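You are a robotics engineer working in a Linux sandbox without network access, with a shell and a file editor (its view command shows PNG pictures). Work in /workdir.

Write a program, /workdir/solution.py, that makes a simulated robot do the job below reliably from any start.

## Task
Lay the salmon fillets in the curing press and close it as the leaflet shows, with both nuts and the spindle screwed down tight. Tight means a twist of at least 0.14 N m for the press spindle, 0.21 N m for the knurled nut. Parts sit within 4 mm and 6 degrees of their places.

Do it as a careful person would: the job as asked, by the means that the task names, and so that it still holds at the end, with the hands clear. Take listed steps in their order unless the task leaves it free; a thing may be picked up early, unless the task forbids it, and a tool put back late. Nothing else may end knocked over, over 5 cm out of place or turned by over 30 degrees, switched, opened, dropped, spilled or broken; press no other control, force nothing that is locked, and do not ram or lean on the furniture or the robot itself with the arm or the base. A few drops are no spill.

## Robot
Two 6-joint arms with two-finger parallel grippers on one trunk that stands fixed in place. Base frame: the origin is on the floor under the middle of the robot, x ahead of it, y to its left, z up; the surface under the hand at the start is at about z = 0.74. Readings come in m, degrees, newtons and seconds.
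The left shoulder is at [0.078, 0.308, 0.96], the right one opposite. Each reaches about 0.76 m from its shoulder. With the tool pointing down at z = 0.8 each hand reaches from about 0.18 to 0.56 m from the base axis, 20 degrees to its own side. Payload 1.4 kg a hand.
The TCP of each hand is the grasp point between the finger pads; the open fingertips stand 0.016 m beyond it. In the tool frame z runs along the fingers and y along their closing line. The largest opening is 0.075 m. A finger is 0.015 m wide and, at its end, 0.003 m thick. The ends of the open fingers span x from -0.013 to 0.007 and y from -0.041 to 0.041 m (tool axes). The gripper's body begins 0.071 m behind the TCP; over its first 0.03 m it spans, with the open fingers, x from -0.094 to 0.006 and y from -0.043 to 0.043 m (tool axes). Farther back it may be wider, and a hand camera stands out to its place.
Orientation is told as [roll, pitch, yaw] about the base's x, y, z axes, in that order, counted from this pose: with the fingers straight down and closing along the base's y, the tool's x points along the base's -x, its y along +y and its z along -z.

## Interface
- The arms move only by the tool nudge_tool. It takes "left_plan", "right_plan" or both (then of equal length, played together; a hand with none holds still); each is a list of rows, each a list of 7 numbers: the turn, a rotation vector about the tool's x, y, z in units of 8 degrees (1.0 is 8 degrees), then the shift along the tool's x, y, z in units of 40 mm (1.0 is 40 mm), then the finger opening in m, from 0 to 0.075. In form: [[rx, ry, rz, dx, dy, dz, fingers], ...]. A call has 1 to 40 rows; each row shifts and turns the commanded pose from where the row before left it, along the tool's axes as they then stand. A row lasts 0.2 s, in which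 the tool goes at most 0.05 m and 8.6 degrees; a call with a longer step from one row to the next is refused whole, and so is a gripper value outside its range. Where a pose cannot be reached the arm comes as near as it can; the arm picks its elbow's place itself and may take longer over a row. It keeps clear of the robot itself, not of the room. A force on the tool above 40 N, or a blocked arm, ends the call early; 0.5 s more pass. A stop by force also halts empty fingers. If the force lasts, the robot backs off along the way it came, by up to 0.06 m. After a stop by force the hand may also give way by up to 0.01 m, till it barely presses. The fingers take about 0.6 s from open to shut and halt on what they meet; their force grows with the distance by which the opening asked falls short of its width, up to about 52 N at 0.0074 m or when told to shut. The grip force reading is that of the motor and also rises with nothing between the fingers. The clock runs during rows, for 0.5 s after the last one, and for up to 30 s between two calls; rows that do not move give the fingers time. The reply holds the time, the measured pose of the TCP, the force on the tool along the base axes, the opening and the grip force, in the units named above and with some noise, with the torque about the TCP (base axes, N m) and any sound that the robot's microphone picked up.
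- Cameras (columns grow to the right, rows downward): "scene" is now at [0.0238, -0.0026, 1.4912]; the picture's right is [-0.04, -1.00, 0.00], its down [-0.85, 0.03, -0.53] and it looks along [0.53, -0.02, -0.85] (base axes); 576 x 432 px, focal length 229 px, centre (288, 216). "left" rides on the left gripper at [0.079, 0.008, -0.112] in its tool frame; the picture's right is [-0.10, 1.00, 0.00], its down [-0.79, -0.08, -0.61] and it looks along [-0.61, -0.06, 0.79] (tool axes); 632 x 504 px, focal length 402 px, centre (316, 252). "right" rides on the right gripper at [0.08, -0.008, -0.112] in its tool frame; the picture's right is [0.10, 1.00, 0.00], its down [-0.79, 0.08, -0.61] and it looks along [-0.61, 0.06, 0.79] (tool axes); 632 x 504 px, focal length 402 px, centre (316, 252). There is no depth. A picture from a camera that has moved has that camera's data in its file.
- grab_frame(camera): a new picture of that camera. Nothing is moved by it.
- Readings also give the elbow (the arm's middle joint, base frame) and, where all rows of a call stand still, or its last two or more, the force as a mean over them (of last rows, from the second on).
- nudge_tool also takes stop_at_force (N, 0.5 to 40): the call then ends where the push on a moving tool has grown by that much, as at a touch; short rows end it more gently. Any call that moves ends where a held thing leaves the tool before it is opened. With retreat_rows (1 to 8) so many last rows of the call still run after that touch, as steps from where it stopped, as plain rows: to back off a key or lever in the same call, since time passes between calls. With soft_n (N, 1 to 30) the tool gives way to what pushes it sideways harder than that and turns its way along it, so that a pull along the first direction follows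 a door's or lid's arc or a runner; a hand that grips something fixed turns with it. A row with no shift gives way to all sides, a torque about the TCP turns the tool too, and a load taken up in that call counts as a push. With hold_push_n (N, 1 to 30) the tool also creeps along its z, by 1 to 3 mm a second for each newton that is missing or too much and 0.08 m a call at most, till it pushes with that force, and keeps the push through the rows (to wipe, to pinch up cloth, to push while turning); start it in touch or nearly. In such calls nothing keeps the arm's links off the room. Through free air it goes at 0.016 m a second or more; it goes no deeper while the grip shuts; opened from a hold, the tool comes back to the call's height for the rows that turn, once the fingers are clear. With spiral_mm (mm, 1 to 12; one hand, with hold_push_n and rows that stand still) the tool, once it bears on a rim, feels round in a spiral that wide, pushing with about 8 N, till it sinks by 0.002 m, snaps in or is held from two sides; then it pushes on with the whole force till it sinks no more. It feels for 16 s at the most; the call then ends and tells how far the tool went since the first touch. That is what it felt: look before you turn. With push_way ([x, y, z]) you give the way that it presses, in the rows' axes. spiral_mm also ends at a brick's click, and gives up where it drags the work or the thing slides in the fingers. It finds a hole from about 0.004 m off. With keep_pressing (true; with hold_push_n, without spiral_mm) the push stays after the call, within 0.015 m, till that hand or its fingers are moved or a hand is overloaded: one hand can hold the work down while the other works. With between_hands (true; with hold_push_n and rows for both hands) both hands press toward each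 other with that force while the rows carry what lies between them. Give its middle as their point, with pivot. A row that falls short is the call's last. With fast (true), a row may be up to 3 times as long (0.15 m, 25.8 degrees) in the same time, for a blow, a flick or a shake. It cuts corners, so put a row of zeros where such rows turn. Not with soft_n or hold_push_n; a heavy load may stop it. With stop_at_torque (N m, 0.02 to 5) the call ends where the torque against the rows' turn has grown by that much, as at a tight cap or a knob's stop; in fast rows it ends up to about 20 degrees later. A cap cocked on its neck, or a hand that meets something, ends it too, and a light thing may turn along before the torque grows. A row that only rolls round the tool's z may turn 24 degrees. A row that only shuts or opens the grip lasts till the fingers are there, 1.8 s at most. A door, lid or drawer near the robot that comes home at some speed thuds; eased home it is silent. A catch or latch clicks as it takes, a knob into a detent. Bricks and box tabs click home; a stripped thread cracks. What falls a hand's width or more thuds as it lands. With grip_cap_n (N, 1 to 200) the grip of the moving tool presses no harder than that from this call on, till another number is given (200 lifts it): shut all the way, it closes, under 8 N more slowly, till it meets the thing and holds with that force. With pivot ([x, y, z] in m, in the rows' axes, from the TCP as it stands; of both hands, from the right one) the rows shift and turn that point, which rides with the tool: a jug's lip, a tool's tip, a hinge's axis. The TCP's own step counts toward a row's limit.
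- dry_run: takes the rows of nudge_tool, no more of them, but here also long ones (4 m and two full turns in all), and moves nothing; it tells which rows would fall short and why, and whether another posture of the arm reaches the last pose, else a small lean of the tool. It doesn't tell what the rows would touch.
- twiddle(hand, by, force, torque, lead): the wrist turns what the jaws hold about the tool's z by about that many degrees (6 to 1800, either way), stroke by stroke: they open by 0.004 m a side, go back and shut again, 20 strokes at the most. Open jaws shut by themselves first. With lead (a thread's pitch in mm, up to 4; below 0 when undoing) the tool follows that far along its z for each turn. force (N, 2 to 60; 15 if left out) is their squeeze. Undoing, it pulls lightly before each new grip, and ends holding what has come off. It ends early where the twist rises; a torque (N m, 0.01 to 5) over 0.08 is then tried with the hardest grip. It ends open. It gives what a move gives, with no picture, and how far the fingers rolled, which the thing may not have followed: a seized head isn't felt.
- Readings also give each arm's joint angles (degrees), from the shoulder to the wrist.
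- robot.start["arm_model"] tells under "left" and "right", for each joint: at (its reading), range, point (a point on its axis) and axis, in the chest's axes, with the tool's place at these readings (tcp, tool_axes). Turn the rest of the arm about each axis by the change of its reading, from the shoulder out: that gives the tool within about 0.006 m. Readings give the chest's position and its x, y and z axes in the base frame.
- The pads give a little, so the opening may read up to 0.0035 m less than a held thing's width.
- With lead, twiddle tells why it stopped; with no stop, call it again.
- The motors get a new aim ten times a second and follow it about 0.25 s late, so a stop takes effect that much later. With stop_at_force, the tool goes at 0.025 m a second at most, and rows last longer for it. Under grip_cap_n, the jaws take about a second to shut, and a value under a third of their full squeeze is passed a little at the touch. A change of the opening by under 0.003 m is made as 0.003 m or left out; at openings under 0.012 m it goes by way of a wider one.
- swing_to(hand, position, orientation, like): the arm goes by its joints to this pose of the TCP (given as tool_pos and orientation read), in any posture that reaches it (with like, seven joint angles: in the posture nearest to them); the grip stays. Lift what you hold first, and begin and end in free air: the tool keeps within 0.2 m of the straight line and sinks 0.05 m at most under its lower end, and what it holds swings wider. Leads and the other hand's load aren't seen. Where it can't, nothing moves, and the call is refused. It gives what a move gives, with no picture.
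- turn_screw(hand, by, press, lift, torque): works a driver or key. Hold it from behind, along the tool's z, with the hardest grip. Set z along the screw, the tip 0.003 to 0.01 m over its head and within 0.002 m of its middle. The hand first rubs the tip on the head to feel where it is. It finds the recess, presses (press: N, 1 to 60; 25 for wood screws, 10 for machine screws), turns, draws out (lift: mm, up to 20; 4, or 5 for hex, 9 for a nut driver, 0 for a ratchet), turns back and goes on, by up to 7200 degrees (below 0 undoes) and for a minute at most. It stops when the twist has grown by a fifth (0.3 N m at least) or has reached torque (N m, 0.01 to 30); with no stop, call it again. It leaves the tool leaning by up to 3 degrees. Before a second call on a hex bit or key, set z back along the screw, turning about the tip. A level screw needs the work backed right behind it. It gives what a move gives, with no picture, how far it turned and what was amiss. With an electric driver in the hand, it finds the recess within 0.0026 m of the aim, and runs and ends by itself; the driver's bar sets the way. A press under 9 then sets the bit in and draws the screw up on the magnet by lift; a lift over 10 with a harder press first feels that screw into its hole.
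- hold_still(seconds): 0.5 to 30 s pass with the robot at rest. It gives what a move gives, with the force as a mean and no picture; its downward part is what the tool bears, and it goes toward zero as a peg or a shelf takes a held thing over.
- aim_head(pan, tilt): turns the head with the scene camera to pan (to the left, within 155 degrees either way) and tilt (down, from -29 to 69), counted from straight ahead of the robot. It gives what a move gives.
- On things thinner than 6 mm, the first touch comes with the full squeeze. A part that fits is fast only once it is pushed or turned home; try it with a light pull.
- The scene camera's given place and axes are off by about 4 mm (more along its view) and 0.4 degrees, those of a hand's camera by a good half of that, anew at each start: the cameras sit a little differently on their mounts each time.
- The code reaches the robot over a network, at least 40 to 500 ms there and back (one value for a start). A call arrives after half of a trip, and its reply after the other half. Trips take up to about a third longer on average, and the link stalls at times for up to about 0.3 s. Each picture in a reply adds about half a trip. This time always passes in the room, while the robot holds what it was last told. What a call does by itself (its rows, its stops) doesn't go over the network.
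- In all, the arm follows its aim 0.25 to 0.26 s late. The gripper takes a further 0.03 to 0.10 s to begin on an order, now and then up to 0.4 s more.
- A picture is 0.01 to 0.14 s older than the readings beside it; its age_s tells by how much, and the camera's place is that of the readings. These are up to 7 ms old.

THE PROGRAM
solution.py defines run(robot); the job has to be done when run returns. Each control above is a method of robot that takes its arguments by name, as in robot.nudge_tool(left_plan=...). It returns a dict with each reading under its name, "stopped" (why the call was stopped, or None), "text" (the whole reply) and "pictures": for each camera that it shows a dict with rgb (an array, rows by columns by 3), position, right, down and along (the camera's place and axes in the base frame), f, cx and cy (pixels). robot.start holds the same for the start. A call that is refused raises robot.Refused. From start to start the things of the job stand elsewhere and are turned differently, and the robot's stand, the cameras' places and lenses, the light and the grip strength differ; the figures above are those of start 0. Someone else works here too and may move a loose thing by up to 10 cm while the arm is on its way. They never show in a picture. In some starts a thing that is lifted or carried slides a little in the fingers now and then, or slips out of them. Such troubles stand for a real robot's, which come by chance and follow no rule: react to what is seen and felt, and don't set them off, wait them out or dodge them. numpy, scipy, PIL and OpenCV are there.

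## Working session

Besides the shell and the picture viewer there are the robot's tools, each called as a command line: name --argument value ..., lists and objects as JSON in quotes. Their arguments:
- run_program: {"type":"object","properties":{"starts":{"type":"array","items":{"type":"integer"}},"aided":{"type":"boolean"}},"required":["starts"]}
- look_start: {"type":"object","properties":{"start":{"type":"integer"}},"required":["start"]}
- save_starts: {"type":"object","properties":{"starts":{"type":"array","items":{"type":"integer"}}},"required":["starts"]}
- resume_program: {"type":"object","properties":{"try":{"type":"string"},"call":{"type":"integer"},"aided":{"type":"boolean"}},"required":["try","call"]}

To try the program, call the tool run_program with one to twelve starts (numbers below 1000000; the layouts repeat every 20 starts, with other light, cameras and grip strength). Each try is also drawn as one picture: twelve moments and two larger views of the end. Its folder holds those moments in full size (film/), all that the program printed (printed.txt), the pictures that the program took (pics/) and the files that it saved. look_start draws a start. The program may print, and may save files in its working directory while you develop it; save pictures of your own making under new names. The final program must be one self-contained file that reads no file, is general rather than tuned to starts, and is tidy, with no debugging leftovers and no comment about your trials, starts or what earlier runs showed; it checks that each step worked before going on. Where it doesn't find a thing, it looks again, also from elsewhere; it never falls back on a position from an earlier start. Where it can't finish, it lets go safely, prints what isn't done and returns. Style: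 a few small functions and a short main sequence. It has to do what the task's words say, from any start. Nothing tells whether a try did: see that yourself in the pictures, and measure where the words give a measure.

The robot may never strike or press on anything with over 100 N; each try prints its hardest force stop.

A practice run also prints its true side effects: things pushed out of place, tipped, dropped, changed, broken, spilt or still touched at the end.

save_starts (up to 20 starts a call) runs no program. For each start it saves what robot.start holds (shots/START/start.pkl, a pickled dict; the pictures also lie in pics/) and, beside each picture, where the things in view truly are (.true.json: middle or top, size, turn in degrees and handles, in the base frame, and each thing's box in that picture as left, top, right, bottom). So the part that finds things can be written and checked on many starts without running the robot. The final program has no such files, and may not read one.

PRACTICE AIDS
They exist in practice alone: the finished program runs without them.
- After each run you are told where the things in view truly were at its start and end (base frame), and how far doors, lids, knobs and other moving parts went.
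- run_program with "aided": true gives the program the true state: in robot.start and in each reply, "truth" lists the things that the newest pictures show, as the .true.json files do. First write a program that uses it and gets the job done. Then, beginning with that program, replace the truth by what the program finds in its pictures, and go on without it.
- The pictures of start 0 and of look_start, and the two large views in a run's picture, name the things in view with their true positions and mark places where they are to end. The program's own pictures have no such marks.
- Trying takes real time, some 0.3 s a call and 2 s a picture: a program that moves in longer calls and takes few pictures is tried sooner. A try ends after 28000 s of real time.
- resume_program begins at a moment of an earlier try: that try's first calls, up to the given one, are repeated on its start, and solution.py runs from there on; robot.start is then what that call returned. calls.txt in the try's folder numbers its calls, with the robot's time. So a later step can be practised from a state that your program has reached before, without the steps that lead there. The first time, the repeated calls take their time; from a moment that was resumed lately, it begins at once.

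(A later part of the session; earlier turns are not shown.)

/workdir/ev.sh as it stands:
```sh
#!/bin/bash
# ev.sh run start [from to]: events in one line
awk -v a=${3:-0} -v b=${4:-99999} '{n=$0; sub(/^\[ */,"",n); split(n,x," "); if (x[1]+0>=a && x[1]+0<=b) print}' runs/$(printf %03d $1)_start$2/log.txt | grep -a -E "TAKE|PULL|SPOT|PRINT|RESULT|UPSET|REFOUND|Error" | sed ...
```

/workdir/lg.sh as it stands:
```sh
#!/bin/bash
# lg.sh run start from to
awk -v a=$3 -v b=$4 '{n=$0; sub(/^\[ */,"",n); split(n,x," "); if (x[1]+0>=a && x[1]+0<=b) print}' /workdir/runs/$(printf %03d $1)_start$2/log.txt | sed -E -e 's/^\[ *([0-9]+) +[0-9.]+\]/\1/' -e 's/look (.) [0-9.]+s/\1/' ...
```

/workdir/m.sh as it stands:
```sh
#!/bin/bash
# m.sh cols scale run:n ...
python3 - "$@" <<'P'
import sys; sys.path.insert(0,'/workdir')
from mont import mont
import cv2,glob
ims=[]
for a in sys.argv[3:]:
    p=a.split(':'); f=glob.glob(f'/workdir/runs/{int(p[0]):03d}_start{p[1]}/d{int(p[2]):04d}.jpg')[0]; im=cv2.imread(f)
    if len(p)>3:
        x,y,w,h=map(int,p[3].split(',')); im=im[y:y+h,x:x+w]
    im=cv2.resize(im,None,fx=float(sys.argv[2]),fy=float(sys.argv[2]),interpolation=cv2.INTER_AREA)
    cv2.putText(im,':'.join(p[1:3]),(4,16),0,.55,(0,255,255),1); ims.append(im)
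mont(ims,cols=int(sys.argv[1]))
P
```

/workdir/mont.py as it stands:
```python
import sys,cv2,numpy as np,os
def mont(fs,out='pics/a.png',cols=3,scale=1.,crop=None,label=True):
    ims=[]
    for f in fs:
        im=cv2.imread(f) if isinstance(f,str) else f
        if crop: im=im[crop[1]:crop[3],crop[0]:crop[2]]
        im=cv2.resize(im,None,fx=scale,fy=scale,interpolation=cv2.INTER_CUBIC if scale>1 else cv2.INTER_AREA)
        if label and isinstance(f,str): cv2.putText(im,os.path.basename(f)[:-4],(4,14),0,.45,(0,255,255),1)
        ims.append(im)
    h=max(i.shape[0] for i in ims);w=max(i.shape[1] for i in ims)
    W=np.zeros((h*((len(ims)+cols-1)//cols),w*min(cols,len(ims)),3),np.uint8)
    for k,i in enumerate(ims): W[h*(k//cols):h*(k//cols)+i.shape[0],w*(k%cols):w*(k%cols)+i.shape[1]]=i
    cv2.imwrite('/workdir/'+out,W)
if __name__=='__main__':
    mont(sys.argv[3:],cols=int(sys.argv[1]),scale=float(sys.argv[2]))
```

View /workdir/pics/a.png

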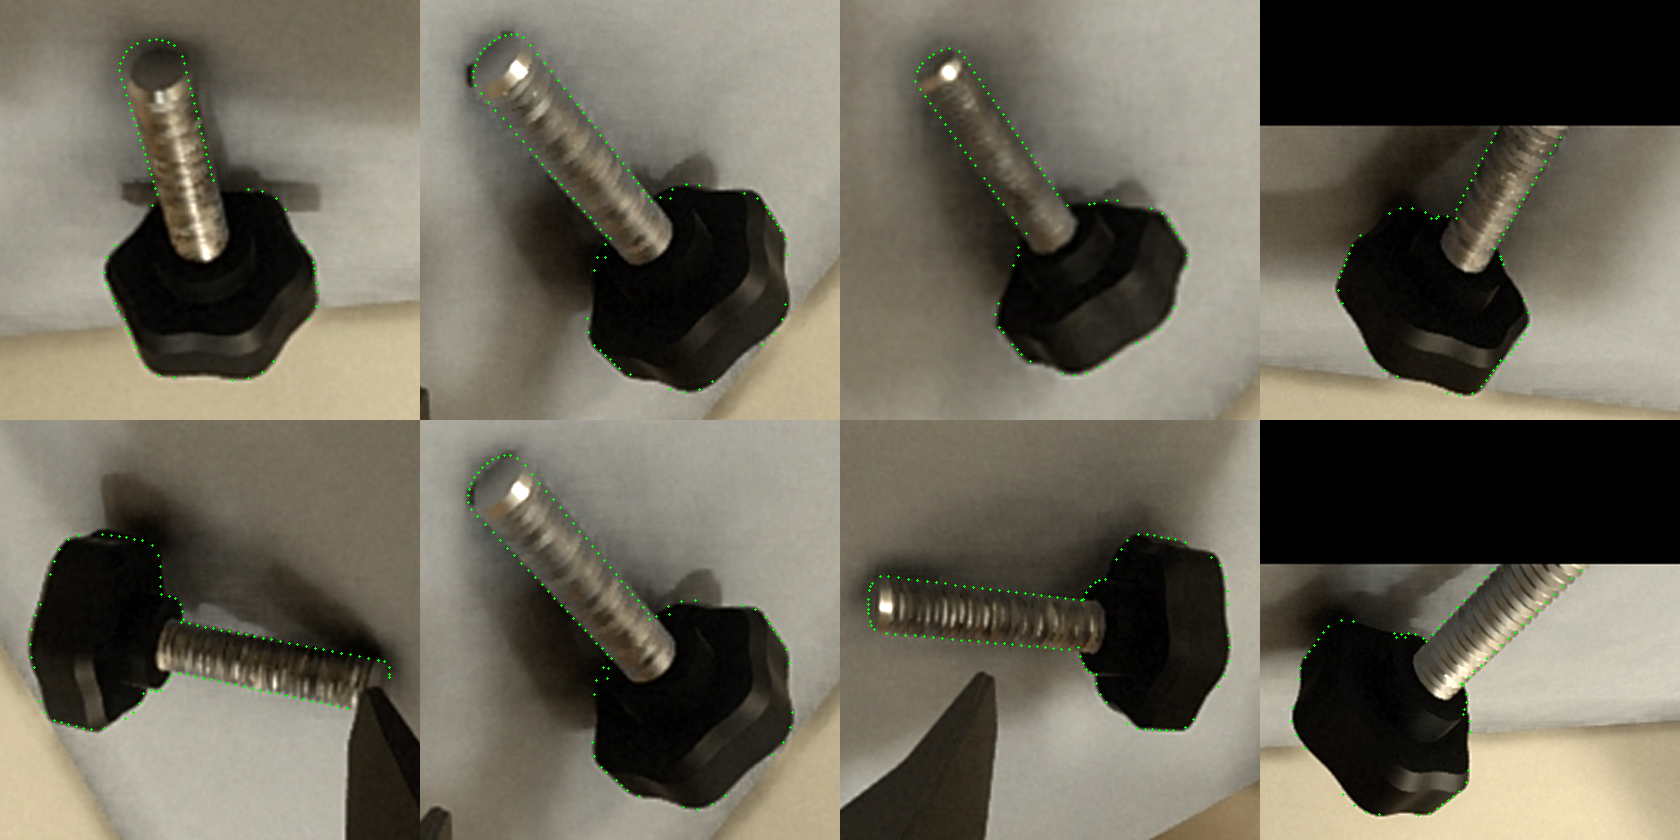

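```bash
cd /workdir && ./ev.sh 45 230 | cut -c1-900; ./lg.sh 45 230 112 130; ./lg.sh 45 230 196 232; ./m.sh 3 0.55 $(ls runs/045_start230 | grep -E '^d0(20[0-9]|21[0-9])' | head -6 | sed -E 's/d0*([0-9]+).jpg/45:230:\1/')
```

```text
35 dis l w2 l0 t-0; 78 rac l w32 l0 t30; 112 fil r w48 l0 t30; 121 ! right arm was stopped: stopped in row 6 (right hand): the held thing left the tool; the commanded pose is now the measured one; 126 PULL fil; 139 fil rR w48 l0 t45 s-15; > 0 6s; 162 fil r w48 l0 t45; 203 ! has moved; 205 fil r w48 l15 t45; 207 ! is not where it was; 211 fil r w48 l6 t30; 213 ! is not where it was x2; 229 fil r w48 l15 t38; 231 ! is not where it was; 253 fil r w48 l4 t50; 258 ! is not where it was x2; 270 fil r w48 l8 t58; 274 ! has moved x6; 288 fil r w48 l6 t54; 290 ! has moved x3; 298 fil r w48 l9 t50; 305 ! is not where it was; 310 ! has moved x4; 318 fil r w48 l6 t50; 320 ! is not where it was; 324 ! has moved x3; 330 fil r w48 l6 t45; 332 ! is not where it was; 336 ! has moved x3; 342 fil r w48 l6 t54; 346 ! is not where it was; 350 ! has moved x6; 360 PRINT Stopped, as the is not in its place. Not
112 r w74.9 fillet 0.86 err[-2 0 0] tilt 0/0 | low: cap0.5
112 TAKE fillet [360.8 -257.8 747.9] right cost 3.0 w48 lean 0 tilt 30 swing 0 open 70 at [-8 0 18]
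114 r w69.8 fillet 0.86 err[-2 0 0] tilt 0/0
116 r w69.8 fillet 0.91 err[-2 0 0] tilt 0/0
120 r w46.8 fillet 0.71 err[-3 0 1] tilt 1/2 inhand [2.1 0.2 31.4]
121 ! nudge_tool heard: thud | stopped in row 6 (right hand): the held thing left the tool; the commanded pose is now the measured one
121 PRINT salmon fillet: the right arm was stopped: stopped in row 6 (right hand): the held thing left the tool; the commanded pose is now the measured one
124 view r fillet dist 0.24 az -148 el 40 2s
126 r w74.9 fillet 0.80 err[-1 -3 -0] tilt 0/0
126 PULL fillet [764.7 -241.6 739.9] right catch [784.8 -233.2 776 ] q [9.9 83.5 46.4 -16.7 94.2 -83.6] legs [-119.6 -9.9] z 27 1s
130 r w0.0 fillet 0.83 err[-1 -3 -0] tilt 0/0
196 r w74.9 fillet 0.84 err[-1 -0 0] tilt 0/0 off [0.8 -1.6 -0 ] turn 1.2 lean 0.1
196 SEATED fillet [0.8 -1.6 -0 ] turn 1.2 lean 0.1
197 SNAP 1 salmon fillet
197 view r rack dist 0.28 az -174 el 45 3s
199 r w74.9 rack 0.96 err[1 -1 -0] tilt 0/0 off [0.3 -0.7 -0 ] turn -0.2 lean 0.0
199 SEATED rack [0.3 -0.7 -0 ] turn -0.2 lean 0.0
201 view r fillet dist 0.24 az -153 el 42 1s
203 r w74.9 fillet 1.00 err[4 -2 -13] tilt 12/97
203 PRINT salmon fillet: the salmon fillet has moved
203 view r fillet dist 0.24 az -151 el 43 1s
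205 r w74.9 fillet 0.73 err[2 -0 -10] tilt 15/97 | low: cap0.5
205 TAKE fillet [388 -332.9 748.6] right cost 2.7 w48 lean 15 tilt 45 swing 0 open 61 at [8 -0 18]
207 r w60.8 fillet 0.17 err[-36 14 -10] tilt 15/97 | low: cap0.4 fillet0.2 spindl0.1
207 PRINT salmon fillet: the salmon fillet is not where it was
209 view r fillet dist 0.24 az -153 el 43 2s
211 r w74.9 fillet 0.60 err[5 -5 -10] tilt 6/97
211 TAKE fillet [430.6 -349.8 748.7] right cost 2.6 w48 lean 6 tilt 30 swing 0 open 70 at [-8 0 18]
213 r w69.8 fillet 0.31 err[5 -5 -10] tilt 6/97 | low: fillet0.3
213 PRINT salmon fillet: the salmon fillet is not where it was
216 l w74.9 fillet -1.00 err[5 -5 -10] tilt 6/97 | low: spindl0.3
217 view r fillet dist 0.24 az -152 el 43 2s
219 r w74.9 fillet 0.26 err[17 -2 -13] tilt 9/97 | low: fillet0.3
219 PRINT salmon fillet: the salmon fillet is not where it was
221 r w74.9 fillet -1.00 err[17 -2 -13] tilt 9/97
224 l w74.9 fillet -1.00 err[17 -2 -13] tilt 9/97
227 r w74.9 fillet -1.00 err[17 -2 -13] tilt 9/97 | low: cap0.5
227 view r fillet dist 0.24 az 137 el 43 2s
229 r w74.9 fillet 0.58 err[5 -4 -13] tilt 15/97 | low: spindl0.4 cap0.4
229 TAKE fillet [429.8 -346.9 746.4] right cost 2.8 w48 lean 15 tilt 38 swing 0 open 70 at [-8 0 18]
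231 r w69.8 fillet 0.28 err[-20 -16 -10] tilt 15/109 | low: fillet0.3 spindl0.2 sachet0.5
231 PRINT salmon fillet: the salmon fillet is not where it was
```

View /workdir/pics/a.png

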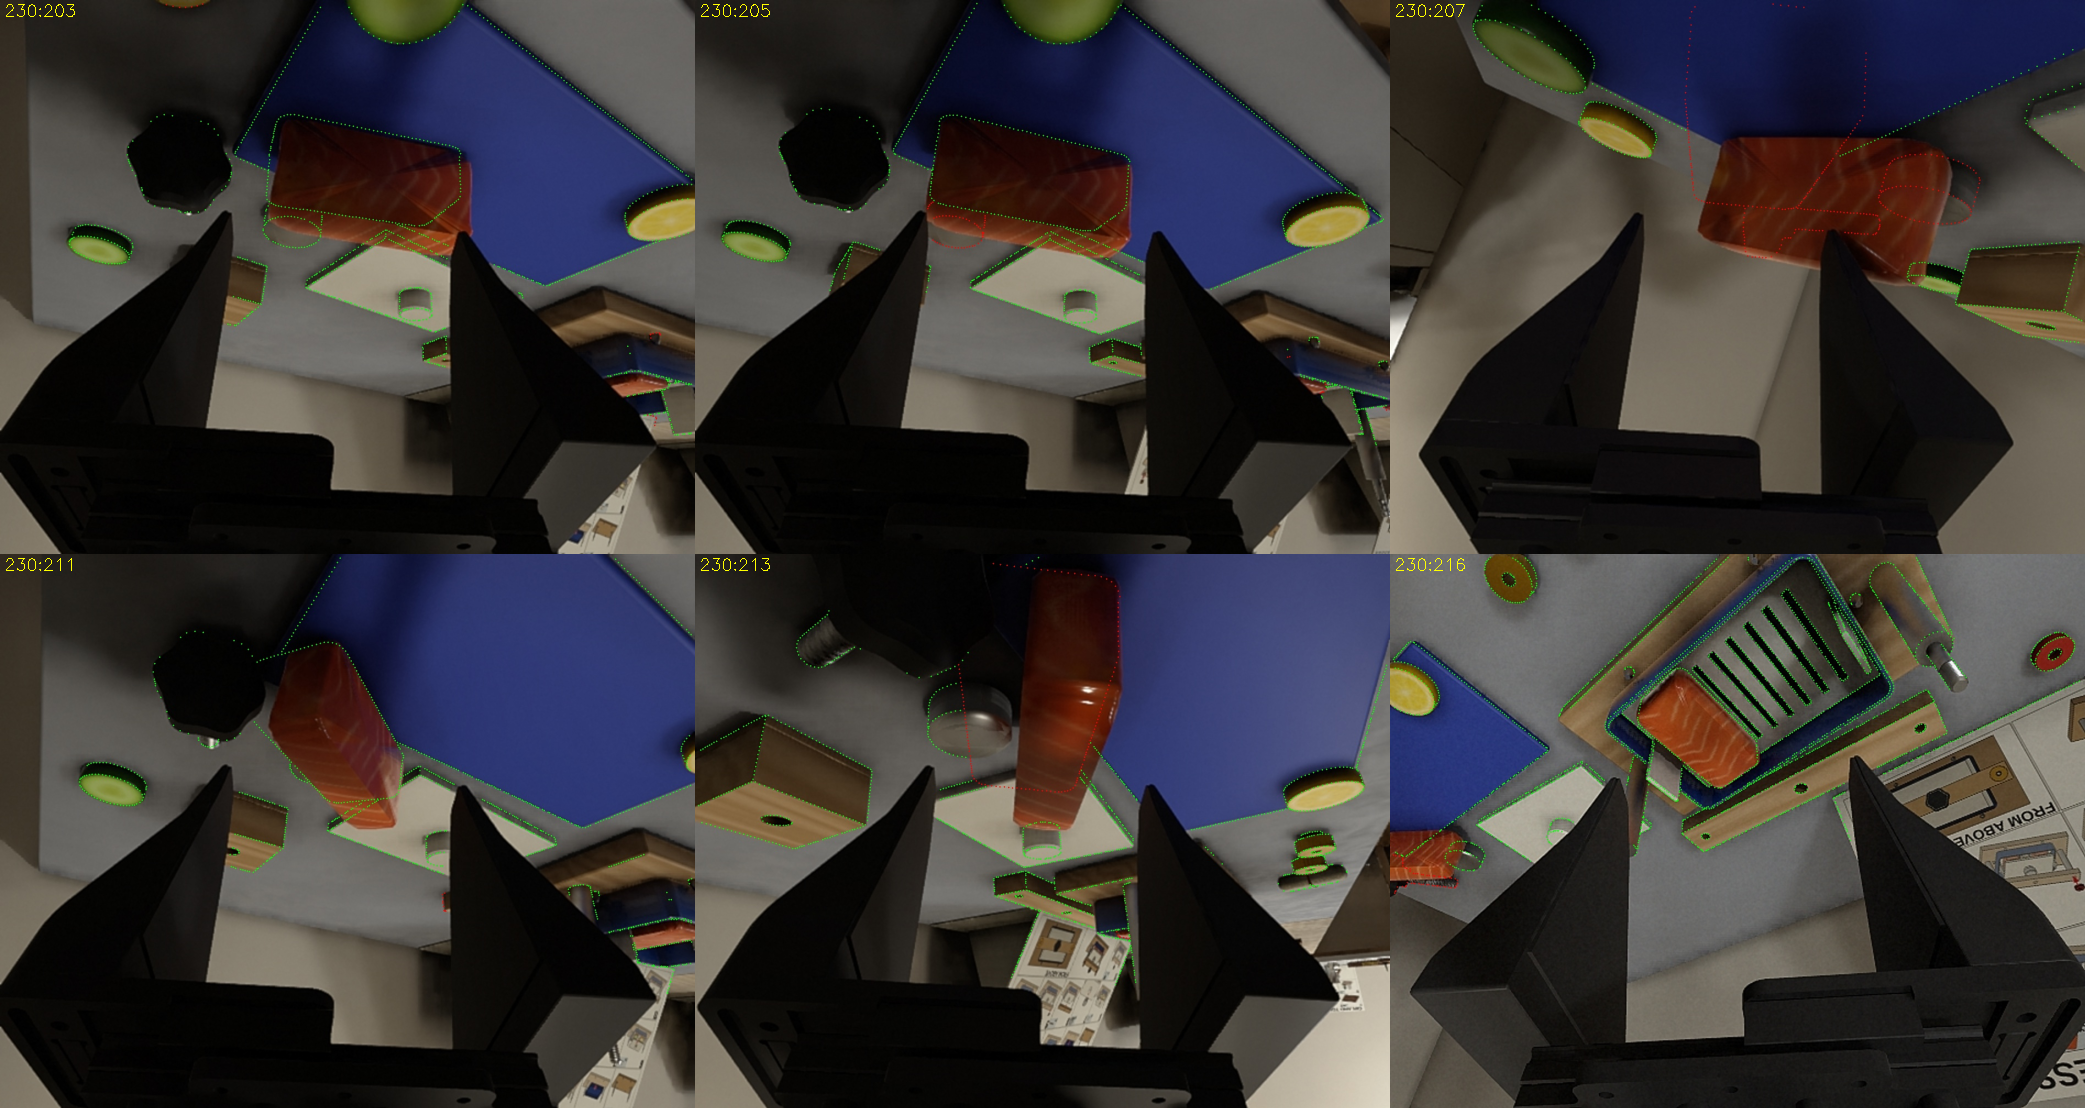

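```bash
cd /workdir && ./lg.sh 45 227 668 690; ./lg.sh 45 227 222 232; ./ev.sh 45 227 200 330; grep -a -A3 -E '^(679|680) ' runs/045_start227/calls_full.txt | cut -c1-700 | head -12
```

```text
668 view r nut dist 0.22 az -137 el 48 1s
670 r w74.4 nut 0.97 | low: fillet0.4
670 TAKE nut [334.8 -62.2 740.1] right cost 0.3 w30 lean 0 tilt 20 swing -0 open 43 at [0 0 10]
672 r w42.4 nut 0.99 | low: dish0.5
674 r w42.4 nut 0.99 
675 trim [-2.2 0.2 1.6]2.4 -> [0.2 0.7 1.3]1.0 1 calls
679 r w27.2 nut 0.97 inhand [2.5 -0.1 19.5] | low: dish0.5 sachet0.5
680 ! nudge_tool heard: thud, thud | stopped in row 4 (right hand): the held thing left the tool; the commanded pose is now the measured one
680 PRINT knurled nut: the right arm was stopped: stopped in row 4 (right hand): the held thing left the tool; the commanded pose is now the measured one
682 view l nut dist 0.22 az 147 el 48 1s
685 l w74.8 nut 0.95 
685 TAKE nut [333.7 140.8 740.3] right cost 0.4 w30 lean 0 tilt 10 swing -0 open 43 at [0 0 10]
690 r w43.2 nut 0.97 | low: fillet0.5
225 l w75.2 sachet 0.91 err[0 -5 0] tilt 0/0 off [0.7 4.3 0 ] turn -0.3 lean 0.0
225 NOT SEATED sachet [0.7 4.3 0 ] turn -0.3 lean 0.0
225 view l sachet dist 0.23 az 145 el 49 3s
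227 l w75.2 sachet 0.95 err[0 -5 0] tilt 0/0 off [0.6 4.2 0 ] turn -0.6 lean 0.0
227 NOT SEATED sachet [0.6 4.2 0 ] turn -0.6 lean 0.0
227 PRINT juniper sachet: the juniper sachet cannot be gripped
227 view l sachet dist 0.23 az 145 el 49 3s
229 l w75.2 sachet 0.93 err[0 -5 0] tilt 0/0 off [0.4 4.3 0 ] turn -0.7 lean 0.0
229 NOT SEATED sachet [0.4 4.3 0 ] turn -0.7 lean 0.0
229 PRINT juniper sachet: the juniper sachet cannot be gripped
229 view l sachet dist 0.23 az 145 el 49 3s
231 l w75.2 sachet 0.91 err[0 -5 0] tilt 0/0 off [0.8 4.2 0 ] turn -0.3 lean 0.0
231 NOT SEATED sachet [0.8 4.2 0 ] turn -0.3 lean 0.0
231 PRINT juniper sachet: the juniper sachet cannot be gripped
231 view l sachet dist 0.23 az 145 el 49 3s
227 ! juniper sachet cannot be gripped x13; 264 cuc r w42 l0 t30; 298 lem r w42 l0 t20
679 grab_frame {'camera': 'right'} 
    taken
680 nudge_tool {'right_plan': 4} 
    time: 1516.7 | left_tool_pos: [0.226, 0.4767, 1.0273] | left_orientation: [-2.4, -10.4, 50.1] | left_force: [1.5, -0.2, 1.6] | left_wrist_torque: [0.02, 0.02, 0.0] | left_width: 0.0748 | left_grasp_force: 0.1 | left_joint angles: [-48.6, -5.6, 0.0, 98.2, 76.9, 87.8, 1.5] | left_elbow: [0.0559, 0.2959, 1.2232] | right_tool_pos: [0.3316, -0.0675, 0.8692] | right_orientation: [1.2, -19.7, 45.1] | right_force: [-0.3, -0.2, 0.0] | right_wrist_torque: [0.01, 0.01, -0.01] | right_width: 0.0 | right_grasp_force: 44.4 | right_joint angles: [39.8, 15.1, 0.0, 113.1, 32.3, 87.1, -5.0] | right_elbow: [0.128, -0.243, 1.2149] | right joints allow a turn about the tool's z of: [130.0, -110.0] | chest po
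681 nudge_tool {'right_plan': 2} 
    time: 1517.9 | left_tool_pos: [0.226, 0.4768, 1.0272] | left_orientation: [-2.4, -10.4, 50.1] | left_force: [0.3, 0.3, 0.3] | left_mean force: [0.39, 0.6, 0.53] | left_wrist_torque: [0.02, 0.0, -0.03] | left_width: 0.0748 | left_grasp_force: 0.0 | left_joint angles: [-48.6, -5.6, 0.0, 98.2, 76.9, 87.8, 1.5] | left_elbow: [0.0559, 0.2959, 1.2232] | right_tool_pos: [0.3316, -0.0675, 0.8691] | right_orientation: [1.2, -19.7, 45.1] | right_force: [-0.2, 0.4, -0.1] | right_mean force: [0.03, 0.22, -0.41] | right_wrist_torque: [-0.05, 0.01, -0.02] | right_width: 0.0 | right_grasp_force: 43.8 | right_joint angles: [39.8, 15.1, 0.0, 113.1, 32.3, 87.1, -5.0] | right_elbow: [0.128, -0.243, 1.2149]
```

```bash
cd /workdir && python3 audit.py 045 219 'press plate' 'thrust cap' | cut -c1-900; ./lg.sh 45 219 1113 1220 | grep -v -E "view|BASE" | cut -c1-150 | head -60
```

```text
559 plat0 [ 0 -2] y1 t1 z87; 566 plat0 [-1  0] y0 t0 z85; 594 plat0 [0 1] y0 t0 z85; 595 plat0 [1 1] y0 t0 z85; 597 plat0 [2 0] y1 t0 z85; 597 cap0 [ 3 -1] y11 t1 z98; 602 cap0 [3 0] y11 t0 z98; 816 plat0 [1 1] y1 t0 z85; 816 cap0 [2 0] y11 t0 z98; 860 cap0 [2 0] y10 t0 z98; 914 plat0 [2 0] y0 t0 z85; 1227 plat0 [2 1] y1 t2 z84; 1227 cap0 [2 0] y11 t2 z97; 1235 plat0 [3 4] y1 t0 z85; 1235 cap0 [4 4] y11 t0 z98; 
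1113 r w74.5 spindl 0.94 err[0 -1 1] tilt 73/74
1113 TAKE spindl [639.9 -480.2 746.4] right cost 0.9 w47 lean 73 tilt 20 swing -0 open 69 at [0.4 0.2 67.5]
1115 r w68.7 spindl 0.95 err[1 -1 1] tilt 73/74
1116 trim [0.4 1.6 -3.2]2.4 -> [-0.1 0.1 -1.9]1.1 1 calls
1118 r w68.7 spindl 0.95 err[1 -1 1] tilt 74/74
1122 trim [-0.7 1.9 -4.4]3.1 -> [2 -0.9 1.8]2.4 4 calls
1126 r w46.8 spindl 1.00 err[1 1 2] tilt 73/73 inhand [-57.3 1 46.5]
1130 r w46.8 spindl 1.00 err[-0 -0 2] tilt 0/1 inhand [-57.4 1.2 46.6] off [-0.3 1.4 32.3] turn -29.9 lean 0.5
1132 r w46.8 spindl 1.00 err[-0 -0 1] tilt 1/1 inhand [-57.5 1.6 46.6] off [-0.4 1.5 32.3] turn -29.9 lean 0.7
1133 l w74.5 spindl 0.78 err[-1 0 1] tilt 4/1 inhand [-59.8 1.8 43.9] off [1.2 4.7 31.8] turn -30.0 lean 3.7
1134 trim [4.7 -1.1 4.2]5.5 -> [-0.9 0.9 0.1]1.4 1 calls
1135 r w46.8 spindl 0.95 err[-2 -1 1] tilt 3/1 inhand [-59.4 1.9 44.5] off [-0.9 -0.8 35.6] turn 29.6 lean 2.9
1136 l w74.5 spindl 0.83 err[-2 -1 1] tilt 4/1 inhand [-59.9 1.8 43.9] off [-0.5 -0.2 35.5] turn 29.6 lean 3.6
1138 r w46.8 spindl 0.95 err[-2 -0 -0] tilt 0/4 inhand [-59.6 1.9 44.4] off [-1.2 -2.9 23.7] turn -30.0 lean 0.2 | low: dish0.5
1139 l w74.5 spindl 0.93 err[-2 0 -0] tilt 1/4 inhand [-60 1.5 43.9] off [-0.5 -2.6 23.6] turn -29.9 lean 0.7
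1142 trim [-2.6 0.5 2.4]2.9 -> [0.1 0.2 0.8]0.5 3 calls
1143 creep [0.1 0.2 -10.2] went [2.2 -0.1 -4.5] F [0.7 1 -3.7] -> [2.5 5.2 2.5]
1144 r w46.8 spindl 0.96 err[-2 -0 1] tilt 1/5 inhand [-59.7 1.7 44.4] off [-0.7 -1.7 20.5] turn -29.7 lean 1.2 | low: dish0.5
1145 l w74.5 spindl 0.93 err[-2 0 1] tilt 0/5 inhand [-60.3 1.4 43.3] off [0.2 -0.8 20.4] turn -29.7 lean 0.1
1147 r w46.8 spindl 0.99 err[-3 0 1] tilt 1/4 inhand [-60.9 0.9 41.8] off [-0.5 1.9 23.5] turn -29.9 lean 1.3 | low: dish0.5
1148 l w74.5 spindl 0.91 err[-3 0 1] tilt 1/4 inhand [-60.9 0.8 41.8] off [-0.4 1.8 23.5] turn -29.9 lean 1.3
1149 trim [1.8 0.4 2.5]2.3 -> [-0.7 -1.1 -1.1]1.5 1 calls
1150 creep [-0.7 -1.1 -12.1] went [3.1 -1.3 -7.4] F [-0.3 -1.3 -2.5] -> [-0.2 2.8 1.8]
1151 r w46.8 spindl 0.92 err[-2 1 0] tilt 1/6 inhand [-60.3 0.5 42.9] off [1.5 -3.5 20.9] turn 30.0 lean 1.1
1152 l w74.5 spindl 1.00 err[-2 1 -0] tilt 1/6 inhand [-60.3 0.3 42.9] off [1.7 -3.6 20.8] turn -30.0 lean 1.1
1154 r w46.8 spindl 0.97 err[-3 1 1] tilt 2/5 inhand [-61.4 0.2 40.8] off [1.1 1.6 25.8] turn 29.6 lean 1.6
1155 l w74.5 spindl 1.00 err[-3 2 1] tilt 2/5 inhand [-61.3 -0.5 40.9] off [1.6 1.2 25.9] turn 29.6 lean 1.5
1156 trim [2.2 -1.6 0.1]2.8 -> [-0.9 -0.5 -0.1]1.3 1 calls
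1157 creep [-0.9 -0.5 -11.1] went [1.7 0.2 -6 ] F [-3 -5.9 -0.4] -> [1.5 4 1.3]
1158 r w46.8 spindl 0.85 err[-3 1 0] tilt 1/6 inhand [-61.2 0.1 40.9] off [-0.1 -3.6 21.1] turn 29.0 lean 0.7
1159 l w74.5 spindl -1.00 err[-3 1 0] tilt 1/6 inhand [-61.2 0.1 40.9] off [-0.1 -3.6 21.1] turn 29.0 lean 0.7
1161 r w46.8 spindl 0.88 err[-3 1 1] tilt 1/6 inhand [-61.2 1 40.7] off [-2.6 -0.1 22.7] turn 29.8 lean 1.0
1162 l w74.5 spindl -1.00 err[-3 1 1] tilt 1/6 inhand [-61.2 1 40.7] off [-2.7 -0.1 22.7] turn 29.8 lean 1.0
1166 trim [-0.6 3.6 3.3]4.1 -> [-1.2 -0.9 -2.3]2.0 4 calls
1167 r w46.8 spindl 0.84 err[-3 1 1] tilt 0/7 inhand [-61.3 1 40.3] off [2.6 0.4 28.6] turn -29.7 lean 0.4
1168 l w74.5 spindl 1.00 err[-3 1 1] tilt 0/7 inhand [-61.3 0.8 40.4] off [2.7 0.2 28.6] turn -29.7 lean 0.3
1169 trim [-0.3 -1.8 -2.6]2.3 -> [-0.9 -0.3 -0.5]1.1 1 calls
1170 creep [-0.9 -0.3 -11.5] went [1.9 -1 -7.3] F [-2.2 -4.9 -0.7] -> [-2.5 -5 2.8]
1171 r w46.8 spindl 0.91 err[-3 0 0] tilt 3/8 inhand [-61.7 2.4 39.5] off [0.8 0.4 21.2] turn -29.9 lean 3.1
1172 l w74.5 spindl -1.00 err[-3 1 0] tilt 3/8 inhand [-61.7 2.4 39.5] off [0.8 0.4 21.2] turn -30.0 lean 3.1
1174 r w46.8 spindl 0.81 err[-4 1 0] tilt 0/8 inhand [-61.7 1.5 39.2] off [0.6 0.1 24.3] turn 29.9 lean 0.2
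1175 l w74.5 spindl 0.92 err[-4 1 0] tilt 0/8 inhand [-61.6 1.2 39.6] off [0.6 -0.3 24.2] turn 29.9 lean 0.1
1177 trim [-0.8 -1.5 1.8]2.0 -> [0.2 0.1 1.1]0.6 2 calls
1178 creep [0.2 0.1 -9.9] went [2 -0.2 -4.7] F [0.4 -2.4 -2.3] -> [0.8 5.9 1.8]
1179 r w46.8 spindl 0.83 err[-3 1 0] tilt 2/9 inhand [-61.4 0.5 39.9] off [-0 -1.6 21.1] turn 29.8 lean 1.6
1180 l w74.5 spindl 1.00 err[-3 1 0] tilt 2/9 inhand [-61.4 0.4 39.9] off [0 -1.6 21.1] turn 29.7 lean 1.7
1182 r w46.8 spindl 0.91 err[-3 1 1] tilt 1/8 inhand [-61.3 0.7 39.9] off [-2.6 -0.1 23.7] turn 30.0 lean 0.6
1183 l w74.5 spindl 1.00 err[-3 1 1] tilt 0/8 inhand [-61.4 0.4 40 ] off [-2.3 -0.3 23.6] turn 29.9 lean 0.4
1185 trim [-1.8 2.4 2.4]3.2 -> [-0 0.4 -0.2]0.4 2 calls
1186 creep [-0 0.4 -11.2] went [3.2 0.2 -5.7] F [0.2 -0.2 0.1] -> [1.7 6.7 0.4]
1187 r w46.8 spindl 0.86 err[-4 1 0] tilt 1/8 inhand [-62.4 1.2 37.8] off [0.4 0.9 21.2] turn 29.8 lean 1.3
1188 l w74.5 spindl -1.00 err[-4 1 0] tilt 1/8 inhand [-62.4 1.2 37.8] off [0.4 0.9 21.2] turn 29.8 lean 1.3
1190 r w46.8 spindl 0.75 err[-3 1 0] tilt 1/9 inhand [-61.8 0.7 38.9] off [1.3 -2.3 24.2] turn -29.9 lean 1.1
1191 l w74.5 spindl 0.92 err[-3 1 0] tilt 1/9 inhand [-61.8 0.7 38.8] off [1.2 -2.2 24.3] turn -29.9 lean 1.0
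1192 trim [-1.4 0.1 1.7]1.8 -> [-0.2 0.1 0.1]0.4 1 calls
1193 creep [-0.2 0.1 -10.9] went [3 1.2 -5.3] F [3.4 6.4 -2.1] -> [2.8 6.9 0.8]
1194 r w46.8 spindl 0.79 err[-3 1 1] tilt 3/9 inhand [-61 0.4 40.3] off [1.5 -5.8 21.4] turn -29.9 lean 2.8
1195 l w74.5 spindl 1.00 err[-3 1 1] tilt 3/9 inhand [-61 0.5 40.3] off [1.4 -5.7 21.4] turn -29.9 lean 2.8
1197 r w46.8 spindl 0.85 err[-3 1 1] tilt 1/7 inhand [-61.5 0.4 39.3] off [1.7 0.8 28.8] turn 29.9 lean 0.8
1198 l w74.5 spindl 1.00 err[-3 1 1] tilt 1/7 inhand [-61.5 0.4 39.3] off [1.7 0.7 28.8] turn 30.0 lean 0.8
```

```bash
cd /workdir && ./lg.sh 45 219 1204 1245 | cut -c1-150 | head -40; ./m.sh 3 0.55 45:219:1190 45:219:1191 45:219:1133 45:219:1220 $(ls runs/045_start219 | grep -E '^d1(22[3-9]|23[0-5])' | head -2 | sed -E 's/d0*([0-9]+).jpg/45:219:\1/')
```

```text
1204 l w74.5 spindl -1.00 err[-3 1 1] tilt 2/8 inhand [-60.6 0.5 40.9] off [-1.1 -5.7 21.7] turn 29.4 lean 2.1
1204 PRINT press spindle: the press spindle does not go on
1206 r w46.8 spindl 0.94 err[-3 1 1] tilt 2/8 inhand [-60.5 0.5 40.9] off [-1.2 -5.8 21.7] turn 29.5 lean 2.2
1206 NOT SEATED spindl [-1.2 -5.8 21.7] turn 29.5 lean 2.2
1207 r w46.8 spindl 0.90 err[-3 1 1] tilt 2/8 inhand [-60.4 0.4 41.1] off [-1.1 -6 21.8] turn 29.5 lean 2.3
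1207 SPOT [329.1 88.8 745.8] -71 lean 74 2s
1212 r w46.8 spindl 0.96 err[0 -1 2] tilt 72/68 inhand [-59.4 0.2 42.9]
1216 view r spindl dist 0.28 az -90 el 20 2s
1218 r w75.0 spindl 0.68 err[-1 -3 1] tilt 74/74
1218 PRINT press spindle: the press spindle has moved
1218 view r spindl dist 0.28 az -90 el 20 2s
1220 r w75.0 spindl 0.95 err[-1 -2 1] tilt 74/74
1220 TAKE spindl [333.4 89.7 747 ] left cost 0.1 w47 lean 74 tilt 0 swing 0 open 60 at [0.4 -0 67.5]
1224 l w59.4 spindl 0.54 err[-1 -2 1] tilt 74/74 | low: spindl0.5 fillet0.4
1225 trim [-0.6 2.5 -4.2]3.6 -> [0.1 -1.4 -0.5]1.5 1 calls
1227 l w59.2 spindl 0.50 err[-1 -2 1] tilt 74/74 | low: spindl0.5 plate0.4
1231 trim [0.5 -0.6 -3.7]2.1 -> [-3.3 0.7 -0.2]3.6 4 calls
1235 l w47.0 spindl 0.72 err[2 -4 -2] tilt 78/75 inhand [64 -2 24] | low: rack0.2
1239 l w47.0 spindl 0.71 err[3 -2 2] tilt 2/2 inhand [64 -1.8 23.8] off [3.2 5.2 25.7] turn -1.5 lean 1.5
1239 view r spindl dist 0.40 az -145 el 44 1s
1241 l w47.0 spindl 0.78 err[3 -2 2] tilt 2/2 inhand [64.1 -1.7 23.2] off [3.7 5.5 25.7] turn -1.8 lean 2.5
1242 r w75.0 spindl 0.57 err[2 -1 2] tilt 1/2 inhand [64.1 -1.9 23.1] off [3.9 6 25.7] turn -3.8 lean 1.3 | low: fillet0.4
1243 trim [6 -3.9 10.3]10.0 -> [0.2 0.3 0.8]1.8 1 calls
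1244 l w47.0 spindl 0.77 err[2 -1 1] tilt 1/3 inhand [65.2 -1.9 22.1] off [0.7 1.1 34 ] turn -3.1 lean 1.2
1245 r w75.0 spindl 0.76 err[1 -1 1] tilt 1/3 inhand [65.1 -2 22.5] off [0.6 1.2 34 ] turn -4.1 lean 0.7
```

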